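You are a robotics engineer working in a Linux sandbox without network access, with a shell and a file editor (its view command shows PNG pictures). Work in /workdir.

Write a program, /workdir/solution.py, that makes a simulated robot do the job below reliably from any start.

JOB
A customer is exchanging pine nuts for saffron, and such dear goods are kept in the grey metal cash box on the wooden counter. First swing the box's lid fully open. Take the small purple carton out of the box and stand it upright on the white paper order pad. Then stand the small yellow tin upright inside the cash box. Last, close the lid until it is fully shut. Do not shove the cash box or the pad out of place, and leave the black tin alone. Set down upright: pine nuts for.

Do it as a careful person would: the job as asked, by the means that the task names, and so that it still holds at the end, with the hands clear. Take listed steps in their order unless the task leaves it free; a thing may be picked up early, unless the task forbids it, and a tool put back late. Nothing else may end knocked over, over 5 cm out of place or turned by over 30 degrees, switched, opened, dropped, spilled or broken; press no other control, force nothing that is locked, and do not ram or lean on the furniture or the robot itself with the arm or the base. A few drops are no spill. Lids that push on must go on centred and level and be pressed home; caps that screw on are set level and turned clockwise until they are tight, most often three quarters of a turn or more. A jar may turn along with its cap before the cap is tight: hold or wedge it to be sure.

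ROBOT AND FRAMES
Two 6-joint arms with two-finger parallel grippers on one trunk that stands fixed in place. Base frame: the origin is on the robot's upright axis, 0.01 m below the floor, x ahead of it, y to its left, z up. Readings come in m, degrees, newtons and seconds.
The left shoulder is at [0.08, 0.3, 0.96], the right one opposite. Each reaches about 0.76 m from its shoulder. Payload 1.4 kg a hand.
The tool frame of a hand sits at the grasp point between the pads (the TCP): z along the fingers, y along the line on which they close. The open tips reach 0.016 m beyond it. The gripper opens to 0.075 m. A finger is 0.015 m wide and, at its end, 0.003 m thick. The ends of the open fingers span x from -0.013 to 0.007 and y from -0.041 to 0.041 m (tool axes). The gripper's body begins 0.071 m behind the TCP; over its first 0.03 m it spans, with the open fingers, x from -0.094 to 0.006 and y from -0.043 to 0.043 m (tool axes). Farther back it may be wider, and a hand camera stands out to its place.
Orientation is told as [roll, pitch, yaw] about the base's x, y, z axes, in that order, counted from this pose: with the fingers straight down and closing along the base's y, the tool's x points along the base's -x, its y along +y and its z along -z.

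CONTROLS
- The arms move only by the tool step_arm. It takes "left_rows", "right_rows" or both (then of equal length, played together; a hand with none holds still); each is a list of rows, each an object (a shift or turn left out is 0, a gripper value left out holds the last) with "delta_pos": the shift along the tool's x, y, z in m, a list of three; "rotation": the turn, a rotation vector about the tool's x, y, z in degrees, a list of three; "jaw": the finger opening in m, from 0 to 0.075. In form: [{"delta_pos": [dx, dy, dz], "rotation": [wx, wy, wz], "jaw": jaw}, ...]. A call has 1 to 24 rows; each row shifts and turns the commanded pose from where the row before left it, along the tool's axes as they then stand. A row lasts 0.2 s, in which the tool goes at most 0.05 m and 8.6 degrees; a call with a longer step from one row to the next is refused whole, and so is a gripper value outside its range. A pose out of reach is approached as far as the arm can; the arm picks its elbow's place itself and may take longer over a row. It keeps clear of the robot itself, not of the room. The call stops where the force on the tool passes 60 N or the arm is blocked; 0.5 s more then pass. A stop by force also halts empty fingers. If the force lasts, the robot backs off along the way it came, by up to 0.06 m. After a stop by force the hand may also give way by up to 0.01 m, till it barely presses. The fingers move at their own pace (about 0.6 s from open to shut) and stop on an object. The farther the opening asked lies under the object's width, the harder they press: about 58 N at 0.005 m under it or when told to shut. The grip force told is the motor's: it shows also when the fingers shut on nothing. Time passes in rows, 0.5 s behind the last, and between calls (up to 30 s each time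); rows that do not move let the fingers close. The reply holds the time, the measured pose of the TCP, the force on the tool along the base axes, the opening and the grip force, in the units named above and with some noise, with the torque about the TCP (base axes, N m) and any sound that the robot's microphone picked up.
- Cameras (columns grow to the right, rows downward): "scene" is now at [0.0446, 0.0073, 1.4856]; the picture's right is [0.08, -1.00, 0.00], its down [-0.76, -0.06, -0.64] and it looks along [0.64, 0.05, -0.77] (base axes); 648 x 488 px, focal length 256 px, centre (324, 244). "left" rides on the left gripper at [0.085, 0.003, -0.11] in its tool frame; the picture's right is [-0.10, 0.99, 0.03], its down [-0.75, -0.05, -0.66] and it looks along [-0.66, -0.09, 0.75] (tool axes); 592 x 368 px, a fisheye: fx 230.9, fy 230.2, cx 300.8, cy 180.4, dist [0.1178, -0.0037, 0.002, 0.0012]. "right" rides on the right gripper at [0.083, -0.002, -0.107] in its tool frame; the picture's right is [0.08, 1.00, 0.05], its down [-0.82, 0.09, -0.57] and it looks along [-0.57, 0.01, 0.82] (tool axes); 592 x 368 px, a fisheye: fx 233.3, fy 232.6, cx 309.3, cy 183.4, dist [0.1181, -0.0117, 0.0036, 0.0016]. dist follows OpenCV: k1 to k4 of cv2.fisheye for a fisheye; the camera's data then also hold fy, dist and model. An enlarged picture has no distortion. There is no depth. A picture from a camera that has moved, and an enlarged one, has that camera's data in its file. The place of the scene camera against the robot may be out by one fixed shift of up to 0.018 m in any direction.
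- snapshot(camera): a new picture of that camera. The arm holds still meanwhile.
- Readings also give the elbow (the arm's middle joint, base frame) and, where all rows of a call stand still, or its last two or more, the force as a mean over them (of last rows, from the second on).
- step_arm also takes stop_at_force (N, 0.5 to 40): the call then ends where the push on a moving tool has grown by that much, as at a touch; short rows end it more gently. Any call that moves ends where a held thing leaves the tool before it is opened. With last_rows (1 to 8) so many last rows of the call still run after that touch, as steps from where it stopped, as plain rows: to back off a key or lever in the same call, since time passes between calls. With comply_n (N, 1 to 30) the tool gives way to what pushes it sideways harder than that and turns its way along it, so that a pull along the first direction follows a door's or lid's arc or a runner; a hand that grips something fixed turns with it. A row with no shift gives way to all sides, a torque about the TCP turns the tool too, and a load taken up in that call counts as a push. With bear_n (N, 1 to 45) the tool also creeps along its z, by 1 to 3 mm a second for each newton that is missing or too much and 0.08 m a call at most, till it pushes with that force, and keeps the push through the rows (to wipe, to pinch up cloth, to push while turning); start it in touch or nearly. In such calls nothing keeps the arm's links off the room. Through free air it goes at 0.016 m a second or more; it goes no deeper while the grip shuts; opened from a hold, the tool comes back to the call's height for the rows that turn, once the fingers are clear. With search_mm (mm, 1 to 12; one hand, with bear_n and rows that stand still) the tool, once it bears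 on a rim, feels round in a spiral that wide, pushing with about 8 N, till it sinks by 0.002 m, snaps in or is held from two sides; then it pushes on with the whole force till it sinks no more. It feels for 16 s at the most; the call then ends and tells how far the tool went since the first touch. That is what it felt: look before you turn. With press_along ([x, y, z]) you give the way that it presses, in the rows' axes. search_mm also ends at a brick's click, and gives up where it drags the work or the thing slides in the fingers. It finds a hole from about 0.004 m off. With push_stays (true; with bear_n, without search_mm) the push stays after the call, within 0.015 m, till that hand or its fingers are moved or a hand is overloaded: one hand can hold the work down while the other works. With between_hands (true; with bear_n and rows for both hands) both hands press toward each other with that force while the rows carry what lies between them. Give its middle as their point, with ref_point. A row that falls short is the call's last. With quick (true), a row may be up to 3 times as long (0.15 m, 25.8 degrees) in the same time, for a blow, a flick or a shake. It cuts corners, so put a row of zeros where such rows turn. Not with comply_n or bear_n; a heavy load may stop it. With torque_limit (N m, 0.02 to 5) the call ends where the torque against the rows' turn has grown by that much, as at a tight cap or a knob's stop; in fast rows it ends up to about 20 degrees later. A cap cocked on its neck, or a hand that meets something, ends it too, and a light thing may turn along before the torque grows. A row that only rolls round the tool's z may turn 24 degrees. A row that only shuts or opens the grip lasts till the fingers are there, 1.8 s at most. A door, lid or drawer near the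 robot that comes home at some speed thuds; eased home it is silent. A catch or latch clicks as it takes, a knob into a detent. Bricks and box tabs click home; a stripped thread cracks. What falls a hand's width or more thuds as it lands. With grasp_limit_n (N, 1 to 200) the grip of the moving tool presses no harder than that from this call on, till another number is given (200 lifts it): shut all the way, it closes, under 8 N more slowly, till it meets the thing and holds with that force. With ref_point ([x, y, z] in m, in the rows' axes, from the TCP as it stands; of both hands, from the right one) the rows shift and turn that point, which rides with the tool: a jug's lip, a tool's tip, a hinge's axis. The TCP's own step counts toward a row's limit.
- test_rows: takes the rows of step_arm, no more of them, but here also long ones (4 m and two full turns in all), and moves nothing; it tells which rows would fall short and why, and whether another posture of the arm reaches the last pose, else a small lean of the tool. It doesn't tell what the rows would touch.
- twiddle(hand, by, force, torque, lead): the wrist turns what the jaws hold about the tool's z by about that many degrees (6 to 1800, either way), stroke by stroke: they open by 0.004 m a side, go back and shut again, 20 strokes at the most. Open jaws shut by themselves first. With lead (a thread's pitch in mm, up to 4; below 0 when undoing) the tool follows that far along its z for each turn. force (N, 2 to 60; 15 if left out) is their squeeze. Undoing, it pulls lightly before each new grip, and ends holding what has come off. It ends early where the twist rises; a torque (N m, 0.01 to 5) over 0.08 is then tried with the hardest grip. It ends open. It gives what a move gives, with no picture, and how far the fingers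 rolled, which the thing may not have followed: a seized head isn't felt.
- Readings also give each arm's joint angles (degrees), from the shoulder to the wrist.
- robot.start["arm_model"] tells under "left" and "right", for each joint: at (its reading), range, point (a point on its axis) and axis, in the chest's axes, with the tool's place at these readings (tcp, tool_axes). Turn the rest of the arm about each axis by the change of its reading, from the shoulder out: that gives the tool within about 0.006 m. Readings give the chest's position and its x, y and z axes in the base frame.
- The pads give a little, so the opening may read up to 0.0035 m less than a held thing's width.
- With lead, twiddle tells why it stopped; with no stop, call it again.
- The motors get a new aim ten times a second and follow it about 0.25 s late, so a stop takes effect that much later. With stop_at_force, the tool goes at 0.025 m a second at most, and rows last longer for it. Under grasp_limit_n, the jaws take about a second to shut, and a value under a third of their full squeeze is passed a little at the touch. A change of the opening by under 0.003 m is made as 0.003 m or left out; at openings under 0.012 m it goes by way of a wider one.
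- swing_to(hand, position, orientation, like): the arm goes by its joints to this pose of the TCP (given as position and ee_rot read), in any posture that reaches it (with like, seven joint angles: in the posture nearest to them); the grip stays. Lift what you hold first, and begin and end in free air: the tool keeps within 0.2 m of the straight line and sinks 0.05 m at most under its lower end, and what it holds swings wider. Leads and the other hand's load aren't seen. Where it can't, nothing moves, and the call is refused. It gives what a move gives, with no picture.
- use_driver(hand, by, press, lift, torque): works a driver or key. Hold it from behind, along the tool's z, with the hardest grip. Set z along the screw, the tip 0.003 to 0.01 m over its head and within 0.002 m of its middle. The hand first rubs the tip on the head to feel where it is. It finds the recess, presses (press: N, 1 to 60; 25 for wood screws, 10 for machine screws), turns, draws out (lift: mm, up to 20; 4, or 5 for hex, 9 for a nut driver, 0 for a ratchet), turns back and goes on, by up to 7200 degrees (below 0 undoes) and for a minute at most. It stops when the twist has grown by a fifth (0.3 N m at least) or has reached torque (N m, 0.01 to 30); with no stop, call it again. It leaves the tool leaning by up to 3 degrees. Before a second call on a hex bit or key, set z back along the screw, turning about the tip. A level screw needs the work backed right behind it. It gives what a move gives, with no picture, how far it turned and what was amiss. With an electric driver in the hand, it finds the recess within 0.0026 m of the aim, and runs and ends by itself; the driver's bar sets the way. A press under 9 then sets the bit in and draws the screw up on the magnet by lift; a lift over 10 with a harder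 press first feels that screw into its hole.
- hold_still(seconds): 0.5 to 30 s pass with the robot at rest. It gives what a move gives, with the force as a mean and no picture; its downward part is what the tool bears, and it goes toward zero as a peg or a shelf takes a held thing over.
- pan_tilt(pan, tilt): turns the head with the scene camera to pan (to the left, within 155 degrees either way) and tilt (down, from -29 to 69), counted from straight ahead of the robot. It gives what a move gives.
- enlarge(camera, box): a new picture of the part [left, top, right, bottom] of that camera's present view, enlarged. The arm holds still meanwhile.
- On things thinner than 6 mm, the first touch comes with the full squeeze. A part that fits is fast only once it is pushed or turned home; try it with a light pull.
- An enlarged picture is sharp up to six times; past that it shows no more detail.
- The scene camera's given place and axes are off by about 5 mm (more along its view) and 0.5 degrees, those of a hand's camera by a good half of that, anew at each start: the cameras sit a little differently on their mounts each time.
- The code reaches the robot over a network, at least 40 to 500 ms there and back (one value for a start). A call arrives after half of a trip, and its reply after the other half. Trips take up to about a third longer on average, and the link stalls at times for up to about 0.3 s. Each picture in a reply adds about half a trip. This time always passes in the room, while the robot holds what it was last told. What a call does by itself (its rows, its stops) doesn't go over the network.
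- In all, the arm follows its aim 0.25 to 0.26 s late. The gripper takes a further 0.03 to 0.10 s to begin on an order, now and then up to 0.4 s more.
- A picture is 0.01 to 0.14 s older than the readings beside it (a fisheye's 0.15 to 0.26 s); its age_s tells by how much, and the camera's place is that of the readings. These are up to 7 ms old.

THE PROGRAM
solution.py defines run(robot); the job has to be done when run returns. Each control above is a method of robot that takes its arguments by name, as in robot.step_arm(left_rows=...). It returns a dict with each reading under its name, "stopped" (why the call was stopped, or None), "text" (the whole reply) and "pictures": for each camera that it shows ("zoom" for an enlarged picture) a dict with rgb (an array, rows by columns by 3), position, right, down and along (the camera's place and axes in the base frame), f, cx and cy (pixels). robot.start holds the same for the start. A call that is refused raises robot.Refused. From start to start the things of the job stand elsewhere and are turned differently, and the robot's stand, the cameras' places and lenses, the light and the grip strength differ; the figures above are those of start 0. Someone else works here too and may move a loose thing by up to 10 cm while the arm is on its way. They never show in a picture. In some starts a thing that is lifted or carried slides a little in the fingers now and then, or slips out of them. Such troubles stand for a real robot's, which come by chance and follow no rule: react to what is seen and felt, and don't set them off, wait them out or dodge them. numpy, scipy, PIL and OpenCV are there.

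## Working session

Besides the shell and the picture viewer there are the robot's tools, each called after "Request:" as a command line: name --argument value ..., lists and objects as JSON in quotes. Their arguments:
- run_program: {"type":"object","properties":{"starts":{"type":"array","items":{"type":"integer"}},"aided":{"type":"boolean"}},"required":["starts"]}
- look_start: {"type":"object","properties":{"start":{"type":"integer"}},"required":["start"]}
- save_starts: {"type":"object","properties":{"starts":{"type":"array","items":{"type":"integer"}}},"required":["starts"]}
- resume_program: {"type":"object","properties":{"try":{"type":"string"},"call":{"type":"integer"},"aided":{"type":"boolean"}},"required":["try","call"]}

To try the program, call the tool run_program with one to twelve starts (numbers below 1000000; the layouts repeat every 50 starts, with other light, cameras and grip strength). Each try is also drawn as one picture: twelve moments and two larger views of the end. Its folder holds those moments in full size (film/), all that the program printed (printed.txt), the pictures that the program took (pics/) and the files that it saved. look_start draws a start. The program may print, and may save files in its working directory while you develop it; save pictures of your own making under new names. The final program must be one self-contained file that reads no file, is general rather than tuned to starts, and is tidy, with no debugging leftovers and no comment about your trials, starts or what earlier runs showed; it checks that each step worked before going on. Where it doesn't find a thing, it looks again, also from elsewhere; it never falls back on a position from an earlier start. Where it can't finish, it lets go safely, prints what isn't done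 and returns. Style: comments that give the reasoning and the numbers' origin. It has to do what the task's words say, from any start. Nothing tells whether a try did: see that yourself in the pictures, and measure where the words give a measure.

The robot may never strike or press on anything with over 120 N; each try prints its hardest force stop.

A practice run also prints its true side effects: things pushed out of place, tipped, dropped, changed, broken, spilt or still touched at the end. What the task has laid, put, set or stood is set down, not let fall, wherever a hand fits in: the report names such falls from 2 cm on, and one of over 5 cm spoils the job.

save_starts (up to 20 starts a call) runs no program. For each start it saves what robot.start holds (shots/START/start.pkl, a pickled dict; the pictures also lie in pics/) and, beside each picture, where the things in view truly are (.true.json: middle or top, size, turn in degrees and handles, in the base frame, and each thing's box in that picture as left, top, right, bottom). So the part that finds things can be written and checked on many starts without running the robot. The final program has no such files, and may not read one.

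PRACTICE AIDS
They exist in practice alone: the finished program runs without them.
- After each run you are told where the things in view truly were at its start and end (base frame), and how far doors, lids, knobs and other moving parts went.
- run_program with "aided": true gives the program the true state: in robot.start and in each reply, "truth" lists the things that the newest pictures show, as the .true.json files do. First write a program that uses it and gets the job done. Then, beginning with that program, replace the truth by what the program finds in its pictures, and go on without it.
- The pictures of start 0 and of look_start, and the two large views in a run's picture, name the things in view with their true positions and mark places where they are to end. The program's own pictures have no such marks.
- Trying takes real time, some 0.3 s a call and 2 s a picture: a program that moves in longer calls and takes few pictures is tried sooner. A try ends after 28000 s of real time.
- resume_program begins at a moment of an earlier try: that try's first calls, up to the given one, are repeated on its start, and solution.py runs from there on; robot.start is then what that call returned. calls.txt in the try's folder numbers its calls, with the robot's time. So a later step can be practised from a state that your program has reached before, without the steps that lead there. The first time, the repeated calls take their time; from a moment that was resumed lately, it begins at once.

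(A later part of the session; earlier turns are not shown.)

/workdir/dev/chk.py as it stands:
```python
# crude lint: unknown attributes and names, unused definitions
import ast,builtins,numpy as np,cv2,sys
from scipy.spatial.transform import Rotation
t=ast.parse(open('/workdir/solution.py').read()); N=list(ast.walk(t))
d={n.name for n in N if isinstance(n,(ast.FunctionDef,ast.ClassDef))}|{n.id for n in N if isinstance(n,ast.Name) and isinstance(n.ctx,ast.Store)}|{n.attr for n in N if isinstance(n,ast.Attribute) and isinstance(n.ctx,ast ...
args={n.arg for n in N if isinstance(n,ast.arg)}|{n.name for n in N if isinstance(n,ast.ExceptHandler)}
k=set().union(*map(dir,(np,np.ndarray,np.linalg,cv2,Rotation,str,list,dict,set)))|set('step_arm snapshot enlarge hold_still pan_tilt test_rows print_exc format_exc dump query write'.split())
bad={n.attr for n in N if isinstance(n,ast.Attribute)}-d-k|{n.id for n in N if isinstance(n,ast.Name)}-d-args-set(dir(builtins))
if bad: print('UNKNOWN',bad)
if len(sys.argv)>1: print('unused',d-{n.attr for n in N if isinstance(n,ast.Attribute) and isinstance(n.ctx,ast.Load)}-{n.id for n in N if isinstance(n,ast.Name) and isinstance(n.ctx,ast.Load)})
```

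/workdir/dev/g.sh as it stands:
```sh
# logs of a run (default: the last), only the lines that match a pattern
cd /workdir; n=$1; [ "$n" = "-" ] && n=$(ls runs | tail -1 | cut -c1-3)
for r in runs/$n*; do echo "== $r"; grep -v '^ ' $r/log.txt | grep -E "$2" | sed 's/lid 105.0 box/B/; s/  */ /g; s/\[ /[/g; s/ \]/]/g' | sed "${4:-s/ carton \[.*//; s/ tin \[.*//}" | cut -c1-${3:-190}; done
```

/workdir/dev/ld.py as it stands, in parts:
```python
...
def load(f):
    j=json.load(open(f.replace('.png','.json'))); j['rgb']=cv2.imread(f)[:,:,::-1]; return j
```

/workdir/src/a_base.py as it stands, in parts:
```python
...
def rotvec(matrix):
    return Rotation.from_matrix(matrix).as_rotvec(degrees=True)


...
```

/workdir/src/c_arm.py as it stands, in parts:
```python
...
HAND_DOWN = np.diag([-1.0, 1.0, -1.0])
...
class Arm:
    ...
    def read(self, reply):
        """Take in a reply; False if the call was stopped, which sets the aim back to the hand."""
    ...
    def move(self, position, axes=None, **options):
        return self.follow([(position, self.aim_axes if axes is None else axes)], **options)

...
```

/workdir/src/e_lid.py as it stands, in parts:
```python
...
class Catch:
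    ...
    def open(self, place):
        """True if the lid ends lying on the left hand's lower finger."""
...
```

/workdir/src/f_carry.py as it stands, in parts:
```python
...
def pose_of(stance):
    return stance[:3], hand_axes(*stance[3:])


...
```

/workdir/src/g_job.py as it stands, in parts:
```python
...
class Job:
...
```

```bash
cd /workdir && grep -v '^ ' runs/110_start206/log.txt | sed 's/  */ /g; s/\[ /[/g; s/ \]/]/g; s/ carton \[.*//; s/ tin \[.*//' | cut -c1-170 | head -130
```

```text
#7 see order pad [0.562 -0.226 0.9] -18.37 1.003 score 0.8417 || lid -0.0 box 0,0 y0 t0
#10 see cash box [0.508 0.045 0.9] 20.67 0.9779 score 0.8917 || lid -0.0 box 0,0 y0 t0
#13 see cash box [0.508 0.045 0.9] 20.69 0.9784 score 0.8917 || lid -0.0 box 0,0 y0 t0
#14 see head lock [0.431 0.015 0.92] 20.69 0.9784 score 1 || lid -0.0 box 0,0 y0 t0
#15 spread 6 -25 || lid -0.0 box 0,0 y0 t0
#18 see yellow
#23 see lock [0.428 0.013 0.935] 20.69 0.9784 score 0.7888 || lid -0.0 box 0,0 y0 t0
#23 lock shift [0.6 -1.6 15.] 0.7888 || lid -0.0 box 0,0 y0 t0
#51 touched 1.4 [2.4 -0. -2.2] || lid -0.0 box 2,0 y0 t0
#54 see lock [0.429 0.015 0.935] 20.69 0.9784 score 0.532 || lid -0.0 box 2,0 y0 t0
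#54 lock shift [-0.589 1.559 0.] 0.532 || lid -0.0 box 2,0 y0 t0
#54 touch height -0.02422 || lid -0.0 box 2,0 y0 t0
#61 see lock [0.43 0.012 0.922] 20.69 0.9784 score 0.8837 || lid -0.0 box 2,0 y0 t0
#61 lock shift [1.2 -3.1 -5.] 0.8837 || lid -0.0 box 2,0 y0 t0
#64 see lock [0.43 0.014 0.919] 20.69 0.9784 score 0.686 || lid -0.0 box 2,0 y0 t0
#64 lock shift [-0.6 1.6 -3.3] 0.686 || lid -0.0 box 2,0 y0 t0
#89 touched 3 [14.2 8.8 0.8] || lid -0.0 box 6,3 y-1 t0
#90 lip 0.0078 [-1.2 3.8 -4.5] || lid -0.0 box 7,3 y-1 t0
#95 drawn [-10.6 -6.2 0.2] 0.0077 || lid -0.0 box -3,-2 y0 t0
#105 held up [3.8 4.7 5.5 5.3 6.1 9.9 13.9 17.5] || lid -0.0 box -3,-2 y0 t0
#105 top [1.8 -2.5 0.5] || lid -0.0 box -3,-2 y0 t0
#109 nail [4.4 5.2 10.5] [-36.2 -1. 111. 31.6 22.6 -114.9] || lid -0.0 box -3,-2 y0 t0
#111 seat 2 [4.9 8.8 4.8] || lid -0.0 box -3,-2 y0 t0
#113 seat 3 [3.9 11.5 -4.3] || lid 0.0 box -3,-2 y0 t0
#115 seat 4 [3.8 11.4 -4.8] || lid 0.0 box -3,-2 y0 t0
#117 seat 5 [3.7 11.5 -5.] || lid 0.0 box -3,-2 y0 t0
#119 seat 6 [3.8 11.7 -5.3] || lid 0.0 box -3,-2 y0 t0
#121 seat 7 [3.3 11.9 -5.4] || lid 0.0 box -3,-2 y0 t0
#123 seat 9 [3.1 12. -6.1] || lid 0.0 box -3,-2 y0 t0
#125 seat 12 [2.8 12.3 -6.9] || lid 0.0 box -3,-2 y0 t0
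#127 pull 12 True [2.9 12.7 -7.1] [0.5 -0.2 2.3] 0.0075 || lid 0.1 box -3,-2 y0 t0
#129 pull 16 True [3. 12.8 -7.1] [0.9 -0.5 2.3] 0.0075 || lid 0.1 box -2,-2 y0 t0
#131 pull 20 True [3.2 12.8 -7.1] [1.7 -1.4 2.4] 0.0075 || lid 0.1 box -2,-2 y0 t0
#133 pull 24 True [3.2 12.7 -7.2] [1.6 -1.4 2.4] 0.0075 || lid 0.1 box -2,-2 y0 t0
#135 pull 28 True [8. 22.4 -21.3] [2.5 1.7 7.7] 0.0073 || lid 1.9 box 1,-2 y-1 t0
#137 !! None ['heard: click'] || lid 0.0 box 1,-1 y-1 t0
#137 pull 32 True [10. 23.6 -24.8] [2.4 1.9 2.9] 0.0075 || lid 0.0 box 1,-1 y-1 t0
#139 pull 36 True [9.8 23.6 -25.1] [3.9 0.3 2.7] 0.0075 || lid -0.0 box 2,-1 y-1 t0
#141 pull 40 True [10.6 24.6 -24.8] [2.3 2.7 2.8] 0.0075 || lid -0.0 box 2,-1 y-1 t0
#143 !! stopped in row 7 (right hand): the arm was blocked; the commanded pose is now the measured one [] || lid -0.0 box 3,-4 y-2 t0
#143 pull 44 False [11.2 14. -24.6] [2.2 -0.3 2.8] 0.0075 || lid -0.0 box 3,-4 y-2 t0
#147 gone 1 || lid -0.0 box 4,-4 y-2 t0
#149 gone 2 || lid -0.0 box 4,-4 y-2 t0
#151 lifter gone [4.1 15. -21.8] || lid -0.0 box 4,-4 y-2 t0
#157 see head lock [0.433 0.014 0.92] 20.69 0.9784 score 0.9991 || lid -0.0 box 4,-4 y-2 t0
#157 pushed [10. 1.7 0.] || lid -0.0 box 4,-4 y-2 t0
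#159 wood behind 1 || lid -0.0 box 4,-4 y-2 t0
#162 see cash box [0.511 0.041 0.9] 18.7 0.9777 score 0.9083 || lid -0.0 box 4,-4 y-2 t0
#163 see head lock [0.433 0.013 0.92] 18.7 0.9777 score 1 || lid -0.0 box 4,-4 y-2 t0
#164 spread 6 -25 || lid -0.0 box 4,-4 y-2 t0
#167 see yellow
#172 see lock [0.43 0.013 0.933] 18.7 0.9777 score 0.6488 || lid -0.0 box 4,-4 y-2 t0
#172 lock shift [0. 0. 13.3] 0.6488 || lid -0.0 box 4,-4 y-2 t0
#202 touched 2.6 [0.9 12.3 -2.4] || lid -0.0 box 6,-4 y-2 t0
#205 see lock [0.434 0.015 0.935] 18.7 0.9777 score 0.5448 || lid -0.0 box 6,-4 y-2 t0
#205 lock shift [0. 0. 1.667] 0.5448 || lid -0.0 box 6,-4 y-2 t0
#205 touch height -0.02608 || lid -0.0 box 6,-4 y-2 t0
#212 see lock [0.434 0.011 0.922] 18.7 0.9777 score 0.9096 || lid -0.0 box 6,-4 y-2 t0
#212 lock shift [1.1 -3.2 -5.] 0.9096 || lid -0.0 box 6,-4 y-2 t0
#215 see lock [0.434 0.013 0.917] 18.7 0.9777 score 0.7286 || lid -0.0 box 6,-4 y-2 t0
#215 lock shift [-0.5 1.6 -5.] 0.7286 || lid -0.0 box 6,-4 y-2 t0
#240 touched 1.8 [12.5 6.7 0.2] || lid -0.0 box 8,-2 y-3 t0
#241 lip 0.0077 [-0.8 2.8 -3.1] || lid -0.0 box 10,-2 y-3 t0
#246 drawn [-10.4 -7.1 0.] 0.0077 || lid -0.0 box -1,-6 y-1 t0
#252 held up [-11. -6.6 -2.6 1.1] || lid -0.0 box -1,-6 y-1 t0
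#252 top [-2.2 6.8 0.1] || lid -0.0 box -1,-6 y-1 t0
#255 nail [-1.2 18.6 -4.7] [-35.3 1.3 109.5 35.1 22.1 -111.2] || lid -0.0 box -1,-6 y-1 t0
#257 seat 2 [0.7 23.3 -17.7] || lid -0.0 box 0,-6 y-1 t0
#259 seat 3 [1.1 22.5 -19.4] || lid -0.0 box 0,-6 y-1 t0
#261 seat 4 [1.2 22.5 -20.] || lid -0.0 box 0,-6 y-1 t0
#263 seat 5 [0.9 22.5 -20.1] || lid -0.0 box 0,-6 y-1 t0
#265 seat 6 [1. 22.5 -20.6] || lid -0.0 box 0,-6 y-1 t0
#267 seat 7 [1.3 22.8 -21.4] || lid -0.0 box 0,-6 y-1 t0
#269 seat 9 [1.2 22.7 -21.9] || lid -0.0 box 0,-6 y-1 t0
#271 seat 12 [0.9 22.8 -24.1] || lid -0.0 box 0,-6 y-1 t0
#275 nail [-0.3 20.1 -6.1] [-34.7 0.4 110.8 34.7 22.2 -111.] || lid -0.0 box 0,-6 y-1 t0
#277 seat 2 [1.4 23.1 -18.4] || lid -0.0 box 0,-6 y-1 t0
#279 seat 3 [3.2 21.3 -19.9] || lid -0.0 box 2,-7 y-1 t0
#281 seat 4 [3.3 21.5 -20.5] || lid -0.0 box 2,-7 y-1 t0
#283 seat 5 [3.4 21.7 -20.6] || lid -0.0 box 2,-7 y-1 t0
#285 seat 6 [3.4 21.7 -21.1] || lid -0.0 box 2,-7 y-1 t0
#287 seat 7 [3.2 21.7 -21.4] || lid -0.0 box 2,-7 y-1 t0
#289 seat 9 [3.6 21.8 -22.1] || lid -0.0 box 2,-7 y-1 t0
#291 seat 12 [3.4 22. -23.1] || lid -0.0 box 2,-7 y-1 t0
#295 nail [0.7 22.7 -5.5] [-33.8 -1. 112.1 34.3 22. -110.3] || lid -0.0 box 2,-7 y-1 t0
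#297 seat 2 [3.5 24.8 -18.1] || lid -0.0 box 2,-7 y-1 t0
#299 seat 3 [3.7 24.7 -19.4] || lid -0.0 box 2,-7 y-1 t0
#301 seat 4 [5.7 22.5 -20.5] || lid -0.0 box 4,-9 y-2 t0
#303 seat 5 [5.9 22.6 -21.] || lid -0.0 box 4,-9 y-2 t0
#305 seat 6 [5.8 22.7 -21.2] || lid -0.0 box 4,-9 y-2 t0
#307 seat 7 [5.7 22.7 -21.5] || lid -0.0 box 4,-10 y-2 t0
#309 seat 9 [5.8 22.7 -22.3] || lid -0.0 box 4,-10 y-2 t0
#311 seat 12 [5.7 22.9 -24.] || lid -0.0 box 4,-10 y-2 t0
#315 gone 1 || lid -0.0 box 5,-10 y-2 t0
#317 gone 2 || lid -0.0 box 5,-10 y-2 t0
#319 lifter gone [4.9 20.2 -20.8] || lid -0.0 box 5,-10 y-2 t0
#325 see head lock [0.436 0.007 0.92] 18.7 0.9777 score 0.9999 || lid -0.0 box 5,-10 y-2 t0
#325 pushed [10. -3.3 0.] || lid -0.0 box 5,-10 y-2 t0
#327 wood behind 1 || lid -0.0 box 5,-10 y-2 t0
#330 see cash box [0.512 0.034 0.9] 18.74 0.978 score 0.9417 || lid -0.0 box 5,-10 y-2 t0
#331 see head lock [0.434 0.007 0.92] 18.74 0.978 score 1 || lid -0.0 box 5,-10 y-2 t0
#332 spread 6 -25 || lid -0.0 box 5,-10 y-2 t0
#335 see yellow
#340 see lock [0.431 0.007 0.935] 18.74 0.978 score 0.6214 || lid -0.0 box 5,-10 y-2 t0
#340 lock shift [0. 0. 15.] 0.6214 || lid -0.0 box 5,-10 y-2 t0
#370 touched 3.6 [1. 13. -2.4] || lid -0.0 box 8,-10 y-2 t0
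#373 see lock [0.436 0.008 0.935] 18.74 0.978 score 0.519 || lid -0.0 box 8,-10 y-2 t0
#373 lock shift [0. 0. 0.] 0.519 || lid -0.0 box 8,-10 y-2 t0
#373 touch height -0.0244 || lid -0.0 box 8,-10 y-2 t0
#380 see lock [0.436 0.005 0.92] 18.74 0.978 score 0.8896 || lid -0.0 box 8,-10 y-2 t0
#380 lock shift [1.1 -3.2 -6.7] 0.8896 || lid -0.0 box 8,-10 y-2 t0
#383 see lock [0.435 0.007 0.919] 18.74 0.978 score 0.7311 || lid -0.0 box 8,-10 y-2 t0
#383 lock shift [-0.536 1.578 -1.667] 0.7311 || lid -0.0 box 8,-10 y-2 t0
#405 touched 1.8 [12.3 7.6 0.9] || lid -0.0 box 11,-8 y-3 t0
#406 lip 0.0078 [-1.2 3.3 -4.6] || lid -0.0 box 11,-8 y-3 t0
#411 drawn [-11. -6.6 0.] 0.0077 || lid -0.0 box 1,-13 y-1 t0
#422 held up [8.8 12.9 16.7 20.8] || lid -0.0 box 1,-13 y-1 t0
#422 top [3.4 2.3 -0.2] || lid -0.0 box 1,-13 y-1 t0
#425 nail [-0.3 20.4 -7.8] [-36. 2.4 109.1 34.8 22.9 -112.] || lid -0.0 box 1,-13 y-1 t0
#427 seat 2 [1.7 22.2 -18.] || lid -0.0 box 1,-13 y-1 t0
#429 seat 3 [2.1 22.1 -19.5] || lid -0.0 box 1,-13 y-1 t0
#431 seat 4 [2.3 21.8 -19.9] || lid -0.0 box 2,-13 y-1 t0
#433 seat 5 [2.1 21.7 -20.1] || lid -0.0 box 2,-13 y-1 t0
#435 seat 6 [2.1 21.8 -20.4] || lid -0.0 box 2,-13 y-1 t0
#437 seat 7 [2.2 21.9 -21.1] || lid -0.0 box 2,-13 y-1 t0
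#439 seat 9 [2.1 21.9 -21.6] || lid -0.0 box 2,-13 y-1 t0
#441 seat 12 [1.8 22.2 -24.2] || lid -0.0 box 2,-13 y-1 t0
#445 nail [0.4 21.4 -6.2] [-35.2 1.2 110. 34.7 22.3 -111.3] || lid -0.0 box 2,-13 y-1 t0
#447 seat 2 [2.3 23.8 -17.8] || lid -0.0 box 2,-13 y-1 t0
#449 seat 3 [2.8 23.2 -18.9] || lid -0.0 box 2,-14 y-1 t0
```

```bash
cd /workdir && sh dev/g.sh 110 'nail|seat 12|spread|top' 150 's/ lid .*//'
```

```text
== runs/110_start202
#18 spread 18 -31 ||
#109 top [-1.1 1.9 4.2] ||
#113 nail [1.2 1.7 14.] [5. 27.1 76. 44.6 -30.9 -49.9] ||
#129 seat 12 [-1.2 8.2 -5.8] ||
#239 !! stopped in row 11 (right hand): the held thing left the tool; the commanded pose is now the measured one [] || B 8,-7 y-2 t0 carton [0.522, -0
== runs/110_start203
#15 spread 6 -25 ||
#109 top [4. 0.7 9.4] ||
#113 nail [-3.8 1.1 8.4] [-9.7 -2.3 120.4 20.5 -9.4 -79.5] ||
#129 seat 12 [-3.5 6.8 -0.4] ||
== runs/110_start204
#16 spread 10 -27 ||
#184 spread 14 -29 ||
#276 top [-1. 1.4 -8.3] ||
#280 nail [5.5 3.8 15.1] [2.9 30.5 70.7 40. -23. -62.3] ||
#296 seat 12 [4.1 9.2 -7.] ||
== runs/110_start206
#15 spread 6 -25 ||
#105 top [1.8 -2.5 0.5] ||
#109 nail [4.4 5.2 10.5] [-36.2 -1. 111. 31.6 22.6 -114.9] ||
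#125 seat 12 [2.8 12.3 -6.9] ||
#143 !! stopped in row 7 (right hand): the arm was blocked; the commanded pose is now the measured one [] ||
#164 spread 6 -25 ||
#252 top [-2.2 6.8 0.1] ||
#255 nail [-1.2 18.6 -4.7] [-35.3 1.3 109.5 35.1 22.1 -111.2] ||
#271 seat 12 [0.9 22.8 -24.1] ||
#275 nail [-0.3 20.1 -6.1] [-34.7 0.4 110.8 34.7 22.2 -111.] ||
#291 seat 12 [3.4 22. -23.1] ||
#295 nail [0.7 22.7 -5.5] [-33.8 -1. 112.1 34.3 22. -110.3] ||
#311 seat 12 [5.7 22.9 -24.] ||
#332 spread 6 -25 ||
#422 top [3.4 2.3 -0.2] ||
#425 nail [-0.3 20.4 -7.8] [-36. 2.4 109.1 34.8 22.9 -112.] ||
#441 seat 12 [1.8 22.2 -24.2] ||
#445 nail [0.4 21.4 -6.2] [-35.2 1.2 110. 34.7 22.3 -111.3] ||
#461 seat 12 [2.9 23.7 -25.1] ||
#465 nail [1.7 21.4 -7.2] [-34.5 0.4 111.1 34. 21.9 -110.4] ||
#481 seat 12 [5.6 20.8 -24.] ||
== runs/110_start207
#15 spread 6 -25 ||
#92 top [2.8 0.2 1.4] ||
#96 nail [-0.6 2.4 11.3] [-22.6 16.8 98.5 21.4 1.5 -91.3] ||
#112 seat 12 [-2. 8.8 -2.2] ||
== runs/110_start210
#16 spread 10 -27 ||
#91 top [-0.9 2.5 -9.5] ||
#95 nail [5.2 1.7 13.4] [-15.7 9.3 99.1 29.1 -14.1 -73.6] ||
#111 seat 12 [12.6 10.6 -12.1] ||
== runs/110_start211
#17 spread 14 -29 ||
#115 top [2.4 0.5 1.6] ||
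#119 nail [1.9 2.8 12.5] [3.5 23.6 79.9 40. -25.2 -59.3] ||
#135 seat 12 [-0.3 8.5 -8.6] ||
#194 !! stopped in row 10 (left hand): the held thing left the tool; the commanded pose is now the measured one [] || B 3,-5 y-1 t0 carton [0.621, 0.1
== runs/110_start214
#15 spread 6 -25 ||
#117 top [-0.656 -0.039 0.912] ||
#121 nail [4.8 4.3 14.4] [-34.7 14. 95.2 28.1 11.4 -101.4] ||
#137 seat 12 [5.1 12.6 -9.1] ||
== runs/110_start218
#15 spread 6 -25 ||
#97 top [1.1 0.7 -3.2] ||
#101 nail [4.7 1.8 14.] [-12.4 12.1 98.4 26.1 -7.3 -81.3] ||
#117 seat 12 [4.8 7.4 -5.1] ||
== runs/110_start219
#15 spread 6 -25 ||
#157 top [3. -1.3 -2.3] ||
#161 nail [3.4 3.8 10.8] [-15.6 4.8 109.7 22.3 4.7 -94.] ||
#177 seat 12 [5.3 7.9 -2.5] ||
```

```bash
cd /workdir && ls runs/110_start206 dev; sed -n '140,158p' runs/110_start206/calls.txt | cut -c1-260; grep -l swing_to old/*.py old/*/*.py dev/*.py 2>/dev/null | head; cat dev/build.sh; cat dev/x_hang.py
```

```text
dev:
build.sh
chk.py
crop.py
dbg.py
dyn.py
e1.py
final.sh
g.sh
hang.py
kin.py
l.sh
lay.py
ld.py
lib0.py
m2.py
m3.py
mk.py
mont.py
p1.py
p2.py
p3.py
p4.py
p5.py
p6.py
p7.py
p8.py
p9.py
pp.py
push.py
see.py
sub.py
sum.py
t1.py
t10.py
t11.py
t12.py
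t13.py
t14.py
t15.py
t16.py
t17.py
t18.py
t19.py
t2.py
t20.py
t21.py
t22.py
t23.py
t24.py
t25.py
t26.py
t27.py
t28.py
t29.py
t3.py
t30.py
t31.py
t32.py
t33.py
t34.py
t35.py
t36.py
t37.py
t38.py
t39.py
t4.py
t40.py
t41.py
t42.py
t43.py
t44.py
t45.py
t46.py
t47.py
t48.py
t5.py
t6.py
t7.py
t8.py
t9.py
tab.py
v.py
w.py
w2.py
x_arc.py
x_boxes.py
x_corner.py
x_drop.py
x_flick.py
x_fric.py
x_hand.py
x_hang.py
x_hold.py
x_lib.py
x_lock.py
x_look.py
x_nail.py
x_open.py
x_pics.py
x_probe.py
x_rise.py
x_shots.py
x_stiff.py
x_test.py
x_var.py

runs/110_start206:
calls.txt
film
film.png
log.txt
out.pkl
pics
printed.txt
solution.py
140 161.0 s test_rows
141 164.0 s step_arm
142 164.3 s test_rows
143 166.5 s step_arm
144 166.7 s test_rows
145 169.9 s step_arm
146 170.9 s step_arm
147 172.1 s step_arm
148 173.9 s step_arm
149 176.7 s step_arm
150 181.9 s step_arm
151 187.2 s step_arm
152 188.8 s step_arm
153 190.1 s step_arm
154 195.0 s step_arm
155 196.3 s pan_tilt
156 196.6 s snapshot
157 197.0 s enlarge
158 198.4 s pan_tilt
cd /workdir; cat src/[a-z]_*.py $1 dev/dbg.py > solution.py; python dev/chk.py
def run(robot):
    job = Job(robot); arm = job.right; arm.offset = np.array([0.014, -0.005, -0.005])
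    job.head.look(); box = Box([0.593, 0.094, 0.9], 0.5, 0.98); pad = Pad([0.646, -0.132, 0.9], 67.9, 0.96); c = Carton([0.551, 0.04, 0.9], 0.6, 0.978)
    room = Room(job.head.view, box, [box.cloud(105)], [pad.points(), c.points()]); room.points = box.cloud(105)
    n = -level(arm.bearing_of(pad.foot))
    cost, take, put = room.plan(job.arms, c, [pad.foot + pad.height * UP + b * n for b in (0, .01, .02)], [])
    print(cost, take.stance, put.stance, take.bite)
    e = Errand(room, take, put); e.rise(0.03); print(e.deliver(True)); room.go(arm, arm.home, jaw=OPEN); job.head.look()
```

```bash
cd /workdir && cat dev/dbg*.py 2>/dev/null | head -120; grep -h '!! stopped' runs/09*/log.txt runs/1*/log.txt | sed 's/^#[0-9]* //; s/row [0-9]*/row N/; s/||.*//' | sort | uniq -c | sort -rn | head
```

```text
import pickle as _pk, traceback as _tb
np.set_printoptions(precision=3, suppress=True, linewidth=200)
_OUT, _T, _N, _LOG = [], {}, [0], []
def _state():
    l, b = _T.get('cash box lid'), _T.get('cash box')
    if not l or not b: return ''
    _T.setdefault('_b0', b); d = (np.array(b['centre']) - _T['_b0']['centre']) * 1000
    s = f"lid {l['now']} box {d[0]:.0f},{d[1]:.0f} y{b['yaw'] - _T['_b0']['yaw']:.0f} t{b['tilt']}"
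    for n in ('saffron carton', 'pine nut tin'):
        if n in _T:
            t = _T[n]; k = (t['centre'], t['tilt'], t['yaw'])
            if _T.get('_' + n) != k: s += f" {n.split()[-1]} {t['centre']} t{t['tilt']} y{t['yaw']:.0f}"
            _T['_' + n] = k
    return s
def say(*a):
    _LOG.append(f'#{_N[0]} ' + ' '.join(str(np.round(x, 3 if abs(x).max() < 2 else 1)) if isinstance(x, np.ndarray) else f'{x:.4g}' if isinstance(x, float) else str(x) for x in a) + ' || ' + _state())
    if a and a[0] in globals().get('_TAGS', ()):
        h = _JOB[0].head; note(str(a[:2]), h.close_up(_JOB[0].lid.seen.at((-0.05, 0.05, 0.12)), 0.45), None, 0)
        note('left', View(h.robot.snapshot(camera='left')['pictures']['left']), None, 0)
def say_lie(*a): pass
def note(tag, view, thing, score):
    _OUT.append(dict(tag=tag, picture=view.picture, grey=view.grey, n=_N[0], truth=dict(_T), thing=thing and (type(thing).__name__, thing.foot, thing.heading, thing.scale, thing.lie)))
    if thing: say('see', tag, thing.foot, float(thing.heading), float(thing.scale), thing.lie if any(thing.lie) else '', 'score', float(score))
class _Wrap:
    def __init__(s, robot): s.robot, s.start, s.Refused = robot, robot.start, robot.Refused; s.take(robot.start)
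    def take(s, r): _T.update({t['name']: t for t in r.get('truth', []) if 'centre' in t})
    def __getattr__(s, name):
        def f(**kw):
            r = getattr(s.robot, name)(**kw); _N[0] += 1; s.take(r)
            h = [l for l in r['text'].splitlines() if l.startswith('heard')]
            if r.get('stopped') or h: say('!!', r.get('stopped'), h)
            return r
        return f
_run = run
def run(robot):
    try: _run(_Wrap(robot))
    except Exception as e: print(repr(e)); _LOG.append(_tb.format_exc())
    finally:
        say('end'); _pk.dump(_OUT, open('out.pkl', 'wb')); open('log.txt', 'w').write('\n'.join(_LOG) + '\n')
     11 !! stopped in row N (right hand): the held thing left the tool; the commanded pose is now the measured one [] 
      7 !! stopped in row N (left hand): the held thing left the tool; the commanded pose is now the measured one [] 
      1 !! stopped in row N (right hand): the arm was blocked; the commanded pose is now the measured one [] 
```

```bash
cd /workdir && cat > dev/x_sync.py <<'EOF'
def run(robot):
    job = Job(robot)
    for arm in job.arms:
        home = pose_of(arm.home); arm.aim, arm.aim_axes = home
        def show(t): print(arm.side, t, (arm.position - arm.aim) * 1000, rotvec(arm.aim_axes.T @ arm.axes))
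        def wiggle():
            for d in ([0.04, 0, 0], [-0.04, 0, 0], [0, 0.04, 0], [0, -0.04, 0]):
                arm.move(home[0] + d); arm.move(home[0]); show(d)
        show('start'); wiggle()
        rot = Rotation.from_matrix(home[1] @ HAND_DOWN).as_euler("xyz", degrees=True)
        r = robot.swing_to(hand=arm.side, position=home[0].tolist(), orientation=rot.tolist())
        print(r['text'][:700]); arm.read(r); show('swung'); wiggle()
EOF
sh dev/build.sh dev/x_sync.py
```

```text
UNKNOWN {'_JOB', 'swing_to'}
```

Request:
resume_program --try "110_start206" --call 154 --aided true

```text
start 206: the program ran to its end; ended at 235 s after 34 calls; force stops 0; side effects: none; picture: runs/111_start206/film.png
truly, at the start (base frame, m): cash box lid middle [0.505, 0.047, 0.983], turned to -0.0 degrees (shut 0.0, open 105.0); saffron carton middle [0.489, 0.04, 0.942], turned 111.0 degrees; order pad middle [0.561, -0.221, 0.912], turned 72.0 degrees; pine nut tin middle [0.398, -0.216, 0.937], turned 122.0 degrees; pepper tin middle [0.39, -0.327, 0.937], turned 130.0 degrees; cash box middle [0.507, 0.047, 0.934], turned -69.0 degrees; cash register drawer release key middle [0.611, -0.417, 1.077], slid to -0.0 (shut 0.0, open 0.004); cash register void key middle [0.608, -0.365, 1.077], slid to -0.0 (shut 0.0, open 0.004); cash register total key middle [0.617, -0.521, 1.077], slid to -0.0 (shut 0.0, open 0.004); cash register drawer middle [0.625, -0.515, 0.943], slid to 0.0 (shut 0.0, open 0.24); cash register juice key middle [0.661, -0.414, 1.077], slid to -0.0 (shut 0.0, open 0.004); cash register chestnuts key middle [0.664, -0.466, 1.077], slid to -0.0 (shut 0.0, open 0.004); cash register bag key middle [0.658, -0.362, 1.077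], slid to -0.0 (shut 0.0, open 0.004); cash register parsley key middle [0.667, -0.518, 1.077], slid to -0.0 (shut 0.0, open 0.004)
truly, at the end (base frame, m): cash box lid middle [0.509, 0.043, 0.983], turned to -0.0 degrees (shut 0.0, open 105.0); order pad middle [0.561, -0.221, 0.912], turned 72.0 degrees; pine nut tin middle [0.398, -0.216, 0.937], turned 122.0 degrees; pepper tin middle [0.39, -0.327, 0.937], turned 130.0 degrees; cash register drawer release key middle [0.611, -0.417, 1.077], slid to -0.0 (shut 0.0, open 0.004); cash register void key middle [0.608, -0.365, 1.077], slid to -0.0 (shut 0.0, open 0.004); cash register total key middle [0.617, -0.521, 1.077], slid to -0.0 (shut 0.0, open 0.004); cash register juice key middle [0.661, -0.414, 1.077], slid to -0.0 (shut 0.0, open 0.004); cash register bag key middle [0.658, -0.362, 1.077], slid to -0.0 (shut 0.0, open 0.004); cash register chestnuts key middle [0.664, -0.466, 1.077], slid to -0.0 (shut 0.0, open 0.004); cash register drawer middle [0.625, -0.515, 0.943], slid to 0.0 (shut 0.0, open 0.24); cash register parsley key middle [0.667, -0.518, 1.077], slid to -0.0 (shut 0.0, open 0.004); cash register wine key middle [0.711, -0.412, 1.077], slid to -0.0 (shut 0.0, open 0.004); cash register granita key middle [0.708, -0.36, 1.077], slid to -0.0 (shut 0.0, open 0.004); cash register oil key middle [0.714, -0.463, 1.077], slid to -0.0 (shut 0.0, open 0.004); cash register delivery key middle [0.717, -0.515, 1.077], slid to -0.0 (shut 0.0, open 0.004)
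truly, parts that move: cash box lid turns from 0 (shut) to 105 (open) degrees: -0 at the start, -0 to 1.9 on the way, -0 at the end; cash register drawer release key slides from 0 (shut) to 4 (open) mm: -0 at the start, -0 to -0 on the way, -0 at the end; cash register void key slides from 0 (shut) to 4 (open) mm: -0 at the start, -0 to -0 on the way, -0 at the end; cash register total key slides from 0 (shut) to 4 (open) mm: -0 at the start, -0 to -0 on the way, -0 at the end; cash register drawer slides from 0 (shut) to 240 (open) mm: 0 at the start, 0 to 0 on the way, 0 at the end; cash register juice key slides from 0 (shut) to 4 (open) mm: -0 at the start, -0 to -0 on the way, -0 at the end; cash register chestnuts key slides from 0 (shut) to 4 (open) mm: -0 at the start, -0 to -0 on the way, -0 at the end; cash register bag key slides from 0 (shut) to 4 (open) mm: -0 at the start, -0 to -0 on the way, -0 at the end
85  2.109]
left [0.04, 0, 0] [ 0.2  0.3 24.1] [-5.296 -0.317  2.062]
left [-0.04, 0, 0] [-5.  -1.6 20.2] [-4.918  0.765  2.482]
left [0, 0.04, 0] [ 1.4  2.6 22.2] [-4.797 -0.231  2.415]
left [0, -0.04, 0] [-4.5  0.6 21. ] [-5.312  0.581  2.123]
t: 205.5
left_position: [0.2807, 0.4298, 1.12]
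left_ee_rot: [0.4, -29.8, 30.0]
left_ft_force: [3.6, 0.7, 5.2]
left_wrist_torque: [-0.05, 0.08, 0.06]
left_width: 0.075
left_finger_force: 0.1
left_joint angles: [-30.3, -13.0, 0.0, 84.9, 78.3, 90.3, -0.2]
left_elbow: [0.0259, 0.2799, 1.2172]
right_position: [0.2793, -0.4294, 1.1223]
right_ee_rot: [0.7, -30.4, -31.0]
right_ft_force: [-0.4, 1.2, -1.4]
right_wrist_torque: [-0.04, -0.03, -0.08]
right_width: 0.0325
right_finger_force: 0.0
right_joint angles: [-31.0, -13.6, 0.0, 85.0, 78.2, 89.3, 0.0]
right_elbow: [0.0241, -0.2779, 1.217]
chest position: [-0.0002, -0.0001, 0.96]
chest axes: [[1.0, 0.0, 0.0], [0.0, 1.0, 0.0], [0.0, 0.0, 1.0]]
head pan
left swung [ 0.7 -0.2  0. ] [-0.4    0.2    0.001]
left [0.04, 0, 0] [3.7 1.  3. ] [-0.351 -0.6   -0.26 ]
left [-0.04, 0, 0] [-2.  -1.1 -0.3] [0.  0.5 0. ]
left [0, 0.04, 0] [ 2.2 -0.   3.1] [ 0.25  -0.4    0.087]
left [0, -0.04, 0] [-2.2 -3.2 -3. ] [-0.149  0.7   -0.086]
right start [-0.7  0.6  2.3] [-0.197 -0.405  0.862]
right [0.04, 0, 0] [ 1.3 -2.4  3.1] [ 0.004 -0.702  0.688]
right [-0.04, 0, 0] [-5.2  1.7  1. ] [-0.452  0.296  0.609]
right [0, 0.04, 0] [-3.8 -0.6  0.1] [-0.003  0.498  0.696]
right [0, -0.04, 0] [ 1.4 -3.   3.8] [-0.398 -0.405  0.689]
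t: 225.4
left_position: [0.2778, 0.427, 1.1173]
left_ee_rot: [0.1, -29.4, 30.2]
left_ft_force: [-0.5, -2.0, -3.4]
left_wrist_torque: [0.0, 0.03, 0.08]
left_width: 0.075
left_finger_force: 0.0
left_joint angles: [-30.2, -13.8, 0.0, 86.0, 78.3, 90.1, -0.1]
left_elbow: [0.0229, 0.278, 1.2161]
right_position: [0.2802, -0.4306, 1.1198]
right_ee_rot: [0.2, -29.7, -30.1]
right_ft_force: [-0.8, -1.4, 1.0]
right_wrist_torque: [0.04, 0.04, 0.03]
right_width: 0.0325
right_finger_force: 0.0
right_joint angles: [-30.9, -12.9, 0.0, 84.9, 78.4, 89.4, -0.7]
right_elbow: [0.0268, -0.28, 1.217]
chest position: [-0.0002, -0.0001, 0.96]
chest axes: [[1.0, 0.0, 0.0], [0.0, 1.0, 0.0], [0.0, 0.0, 1.0]]
head pan, t
right swung [ 0.2 -0.6 -0.2] [-0.15   0.3    0.087]
right [0.04, 0, 0] [ 3.2 -0.3  0.7] [ 0.05  -0.4   -0.086]
right [-0.04, 0, 0] [-3.5  0.5 -3.1] [-0.199  0.6   -0.173]
right [0, 0.04, 0] [-1.9  1.2 -2.8] [ 0.051  0.7   -0.088]
right [0, -0.04, 0] [ 2.3 -1.4  1.3] [-0.15  -0.4   -0.087]
```

```bash
cd /workdir && cat > dev/t49.py <<'EOF'
import glob, re, numpy as np, pickle
print([k for k in pickle.load(open(glob.glob('shots/*/start.pkl')[0],'rb'))])
rows=[]
for f in sorted(glob.glob('runs/0[89]*/log.txt')+glob.glob('runs/1*/log.txt')):
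    seq=[]
    def flush():
        if len(seq)>1: rows.append((f.split('/')[1], list(seq)))
        seq.clear()
    for l in open(f):
        m=re.match(r'#\d+ seat 12 \[(.*?)\]',l)
        if m: flush(); seq.append((0,True,np.array(m[1].split(),float),0))
        m=re.match(r'#\d+ pull (\d+) (True|False) \[(.*?)\] \[(.*?)\]',l)
        if m: seq.append((int(m[1]),m[2]=='True',np.array(m[3].split(),float),float(m[4].split()[2])))
    flush()
print(len(rows))
steps=[]; 
for n,s in rows:
    z=[x[2][2] for x in s]
    d=np.diff(z)
    last=s[-1]
    ok=last[3]>12 or not last[1]
    if len(d)>1 and d[:-1].min()<-2 or d[-1]<-5 or not ok or not last[1]: print(n, np.round(z,0), 'last', last[0], last[1], last[2], last[3])
    steps.append(last[0])
print(np.bincount(steps)[12::4])
EOF
python dev/t49.py
```

```text
['stopped', 'text', 't', 'left_position', 'left_ee_rot', 'left_ft_force', 'left_wrist_torque', 'left_width', 'left_finger_force', 'left_joint angles', 'left_elbow', 'right_position', 'right_ee_rot', 'right_ft_force', 'right_wrist_torque', 'right_width', 'right_finger_force', 'right_joint angles', 'right_elbow', 'chest position', 'chest axes', 'head pan, tilt', 'pictures', 'arm_model']
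81
087_start52 [-4. -4. -4. -4.] last 20 False [-4.1  6.3 -3.9] 4.7
095_start124 [-3. -3. -3. -3. -5.] last 24 False [24.5 17.5 -5.4] 40.0
095_start124 [-3. -3. -4. -3. -5.] last 24 False [23.8 19.3 -4.6] 39.7
095_start124 [-3. -4. -4. -4. -4. -8.] last 28 False [23.8 22.4 -7.8] 46.5
096_start124 [-4. -4. -4. -3. -6.] last 24 False [24.8 18.9 -5.5] 39.9
097_start139 [ -2. -10.] last 12 True [ 20.2  22.9 -10.1] 29.5
099_start139 [ -2.  -2. -11.] last 16 True [ 25.5  19.8 -11.1] 27.6
110_start206 [ -7.  -7.  -7.  -7.  -7. -21. -25. -25. -25. -25.] last 44 False [ 11.2  14.  -24.6] 2.8
[46 12 10  5  7  0  0  0  1]
```

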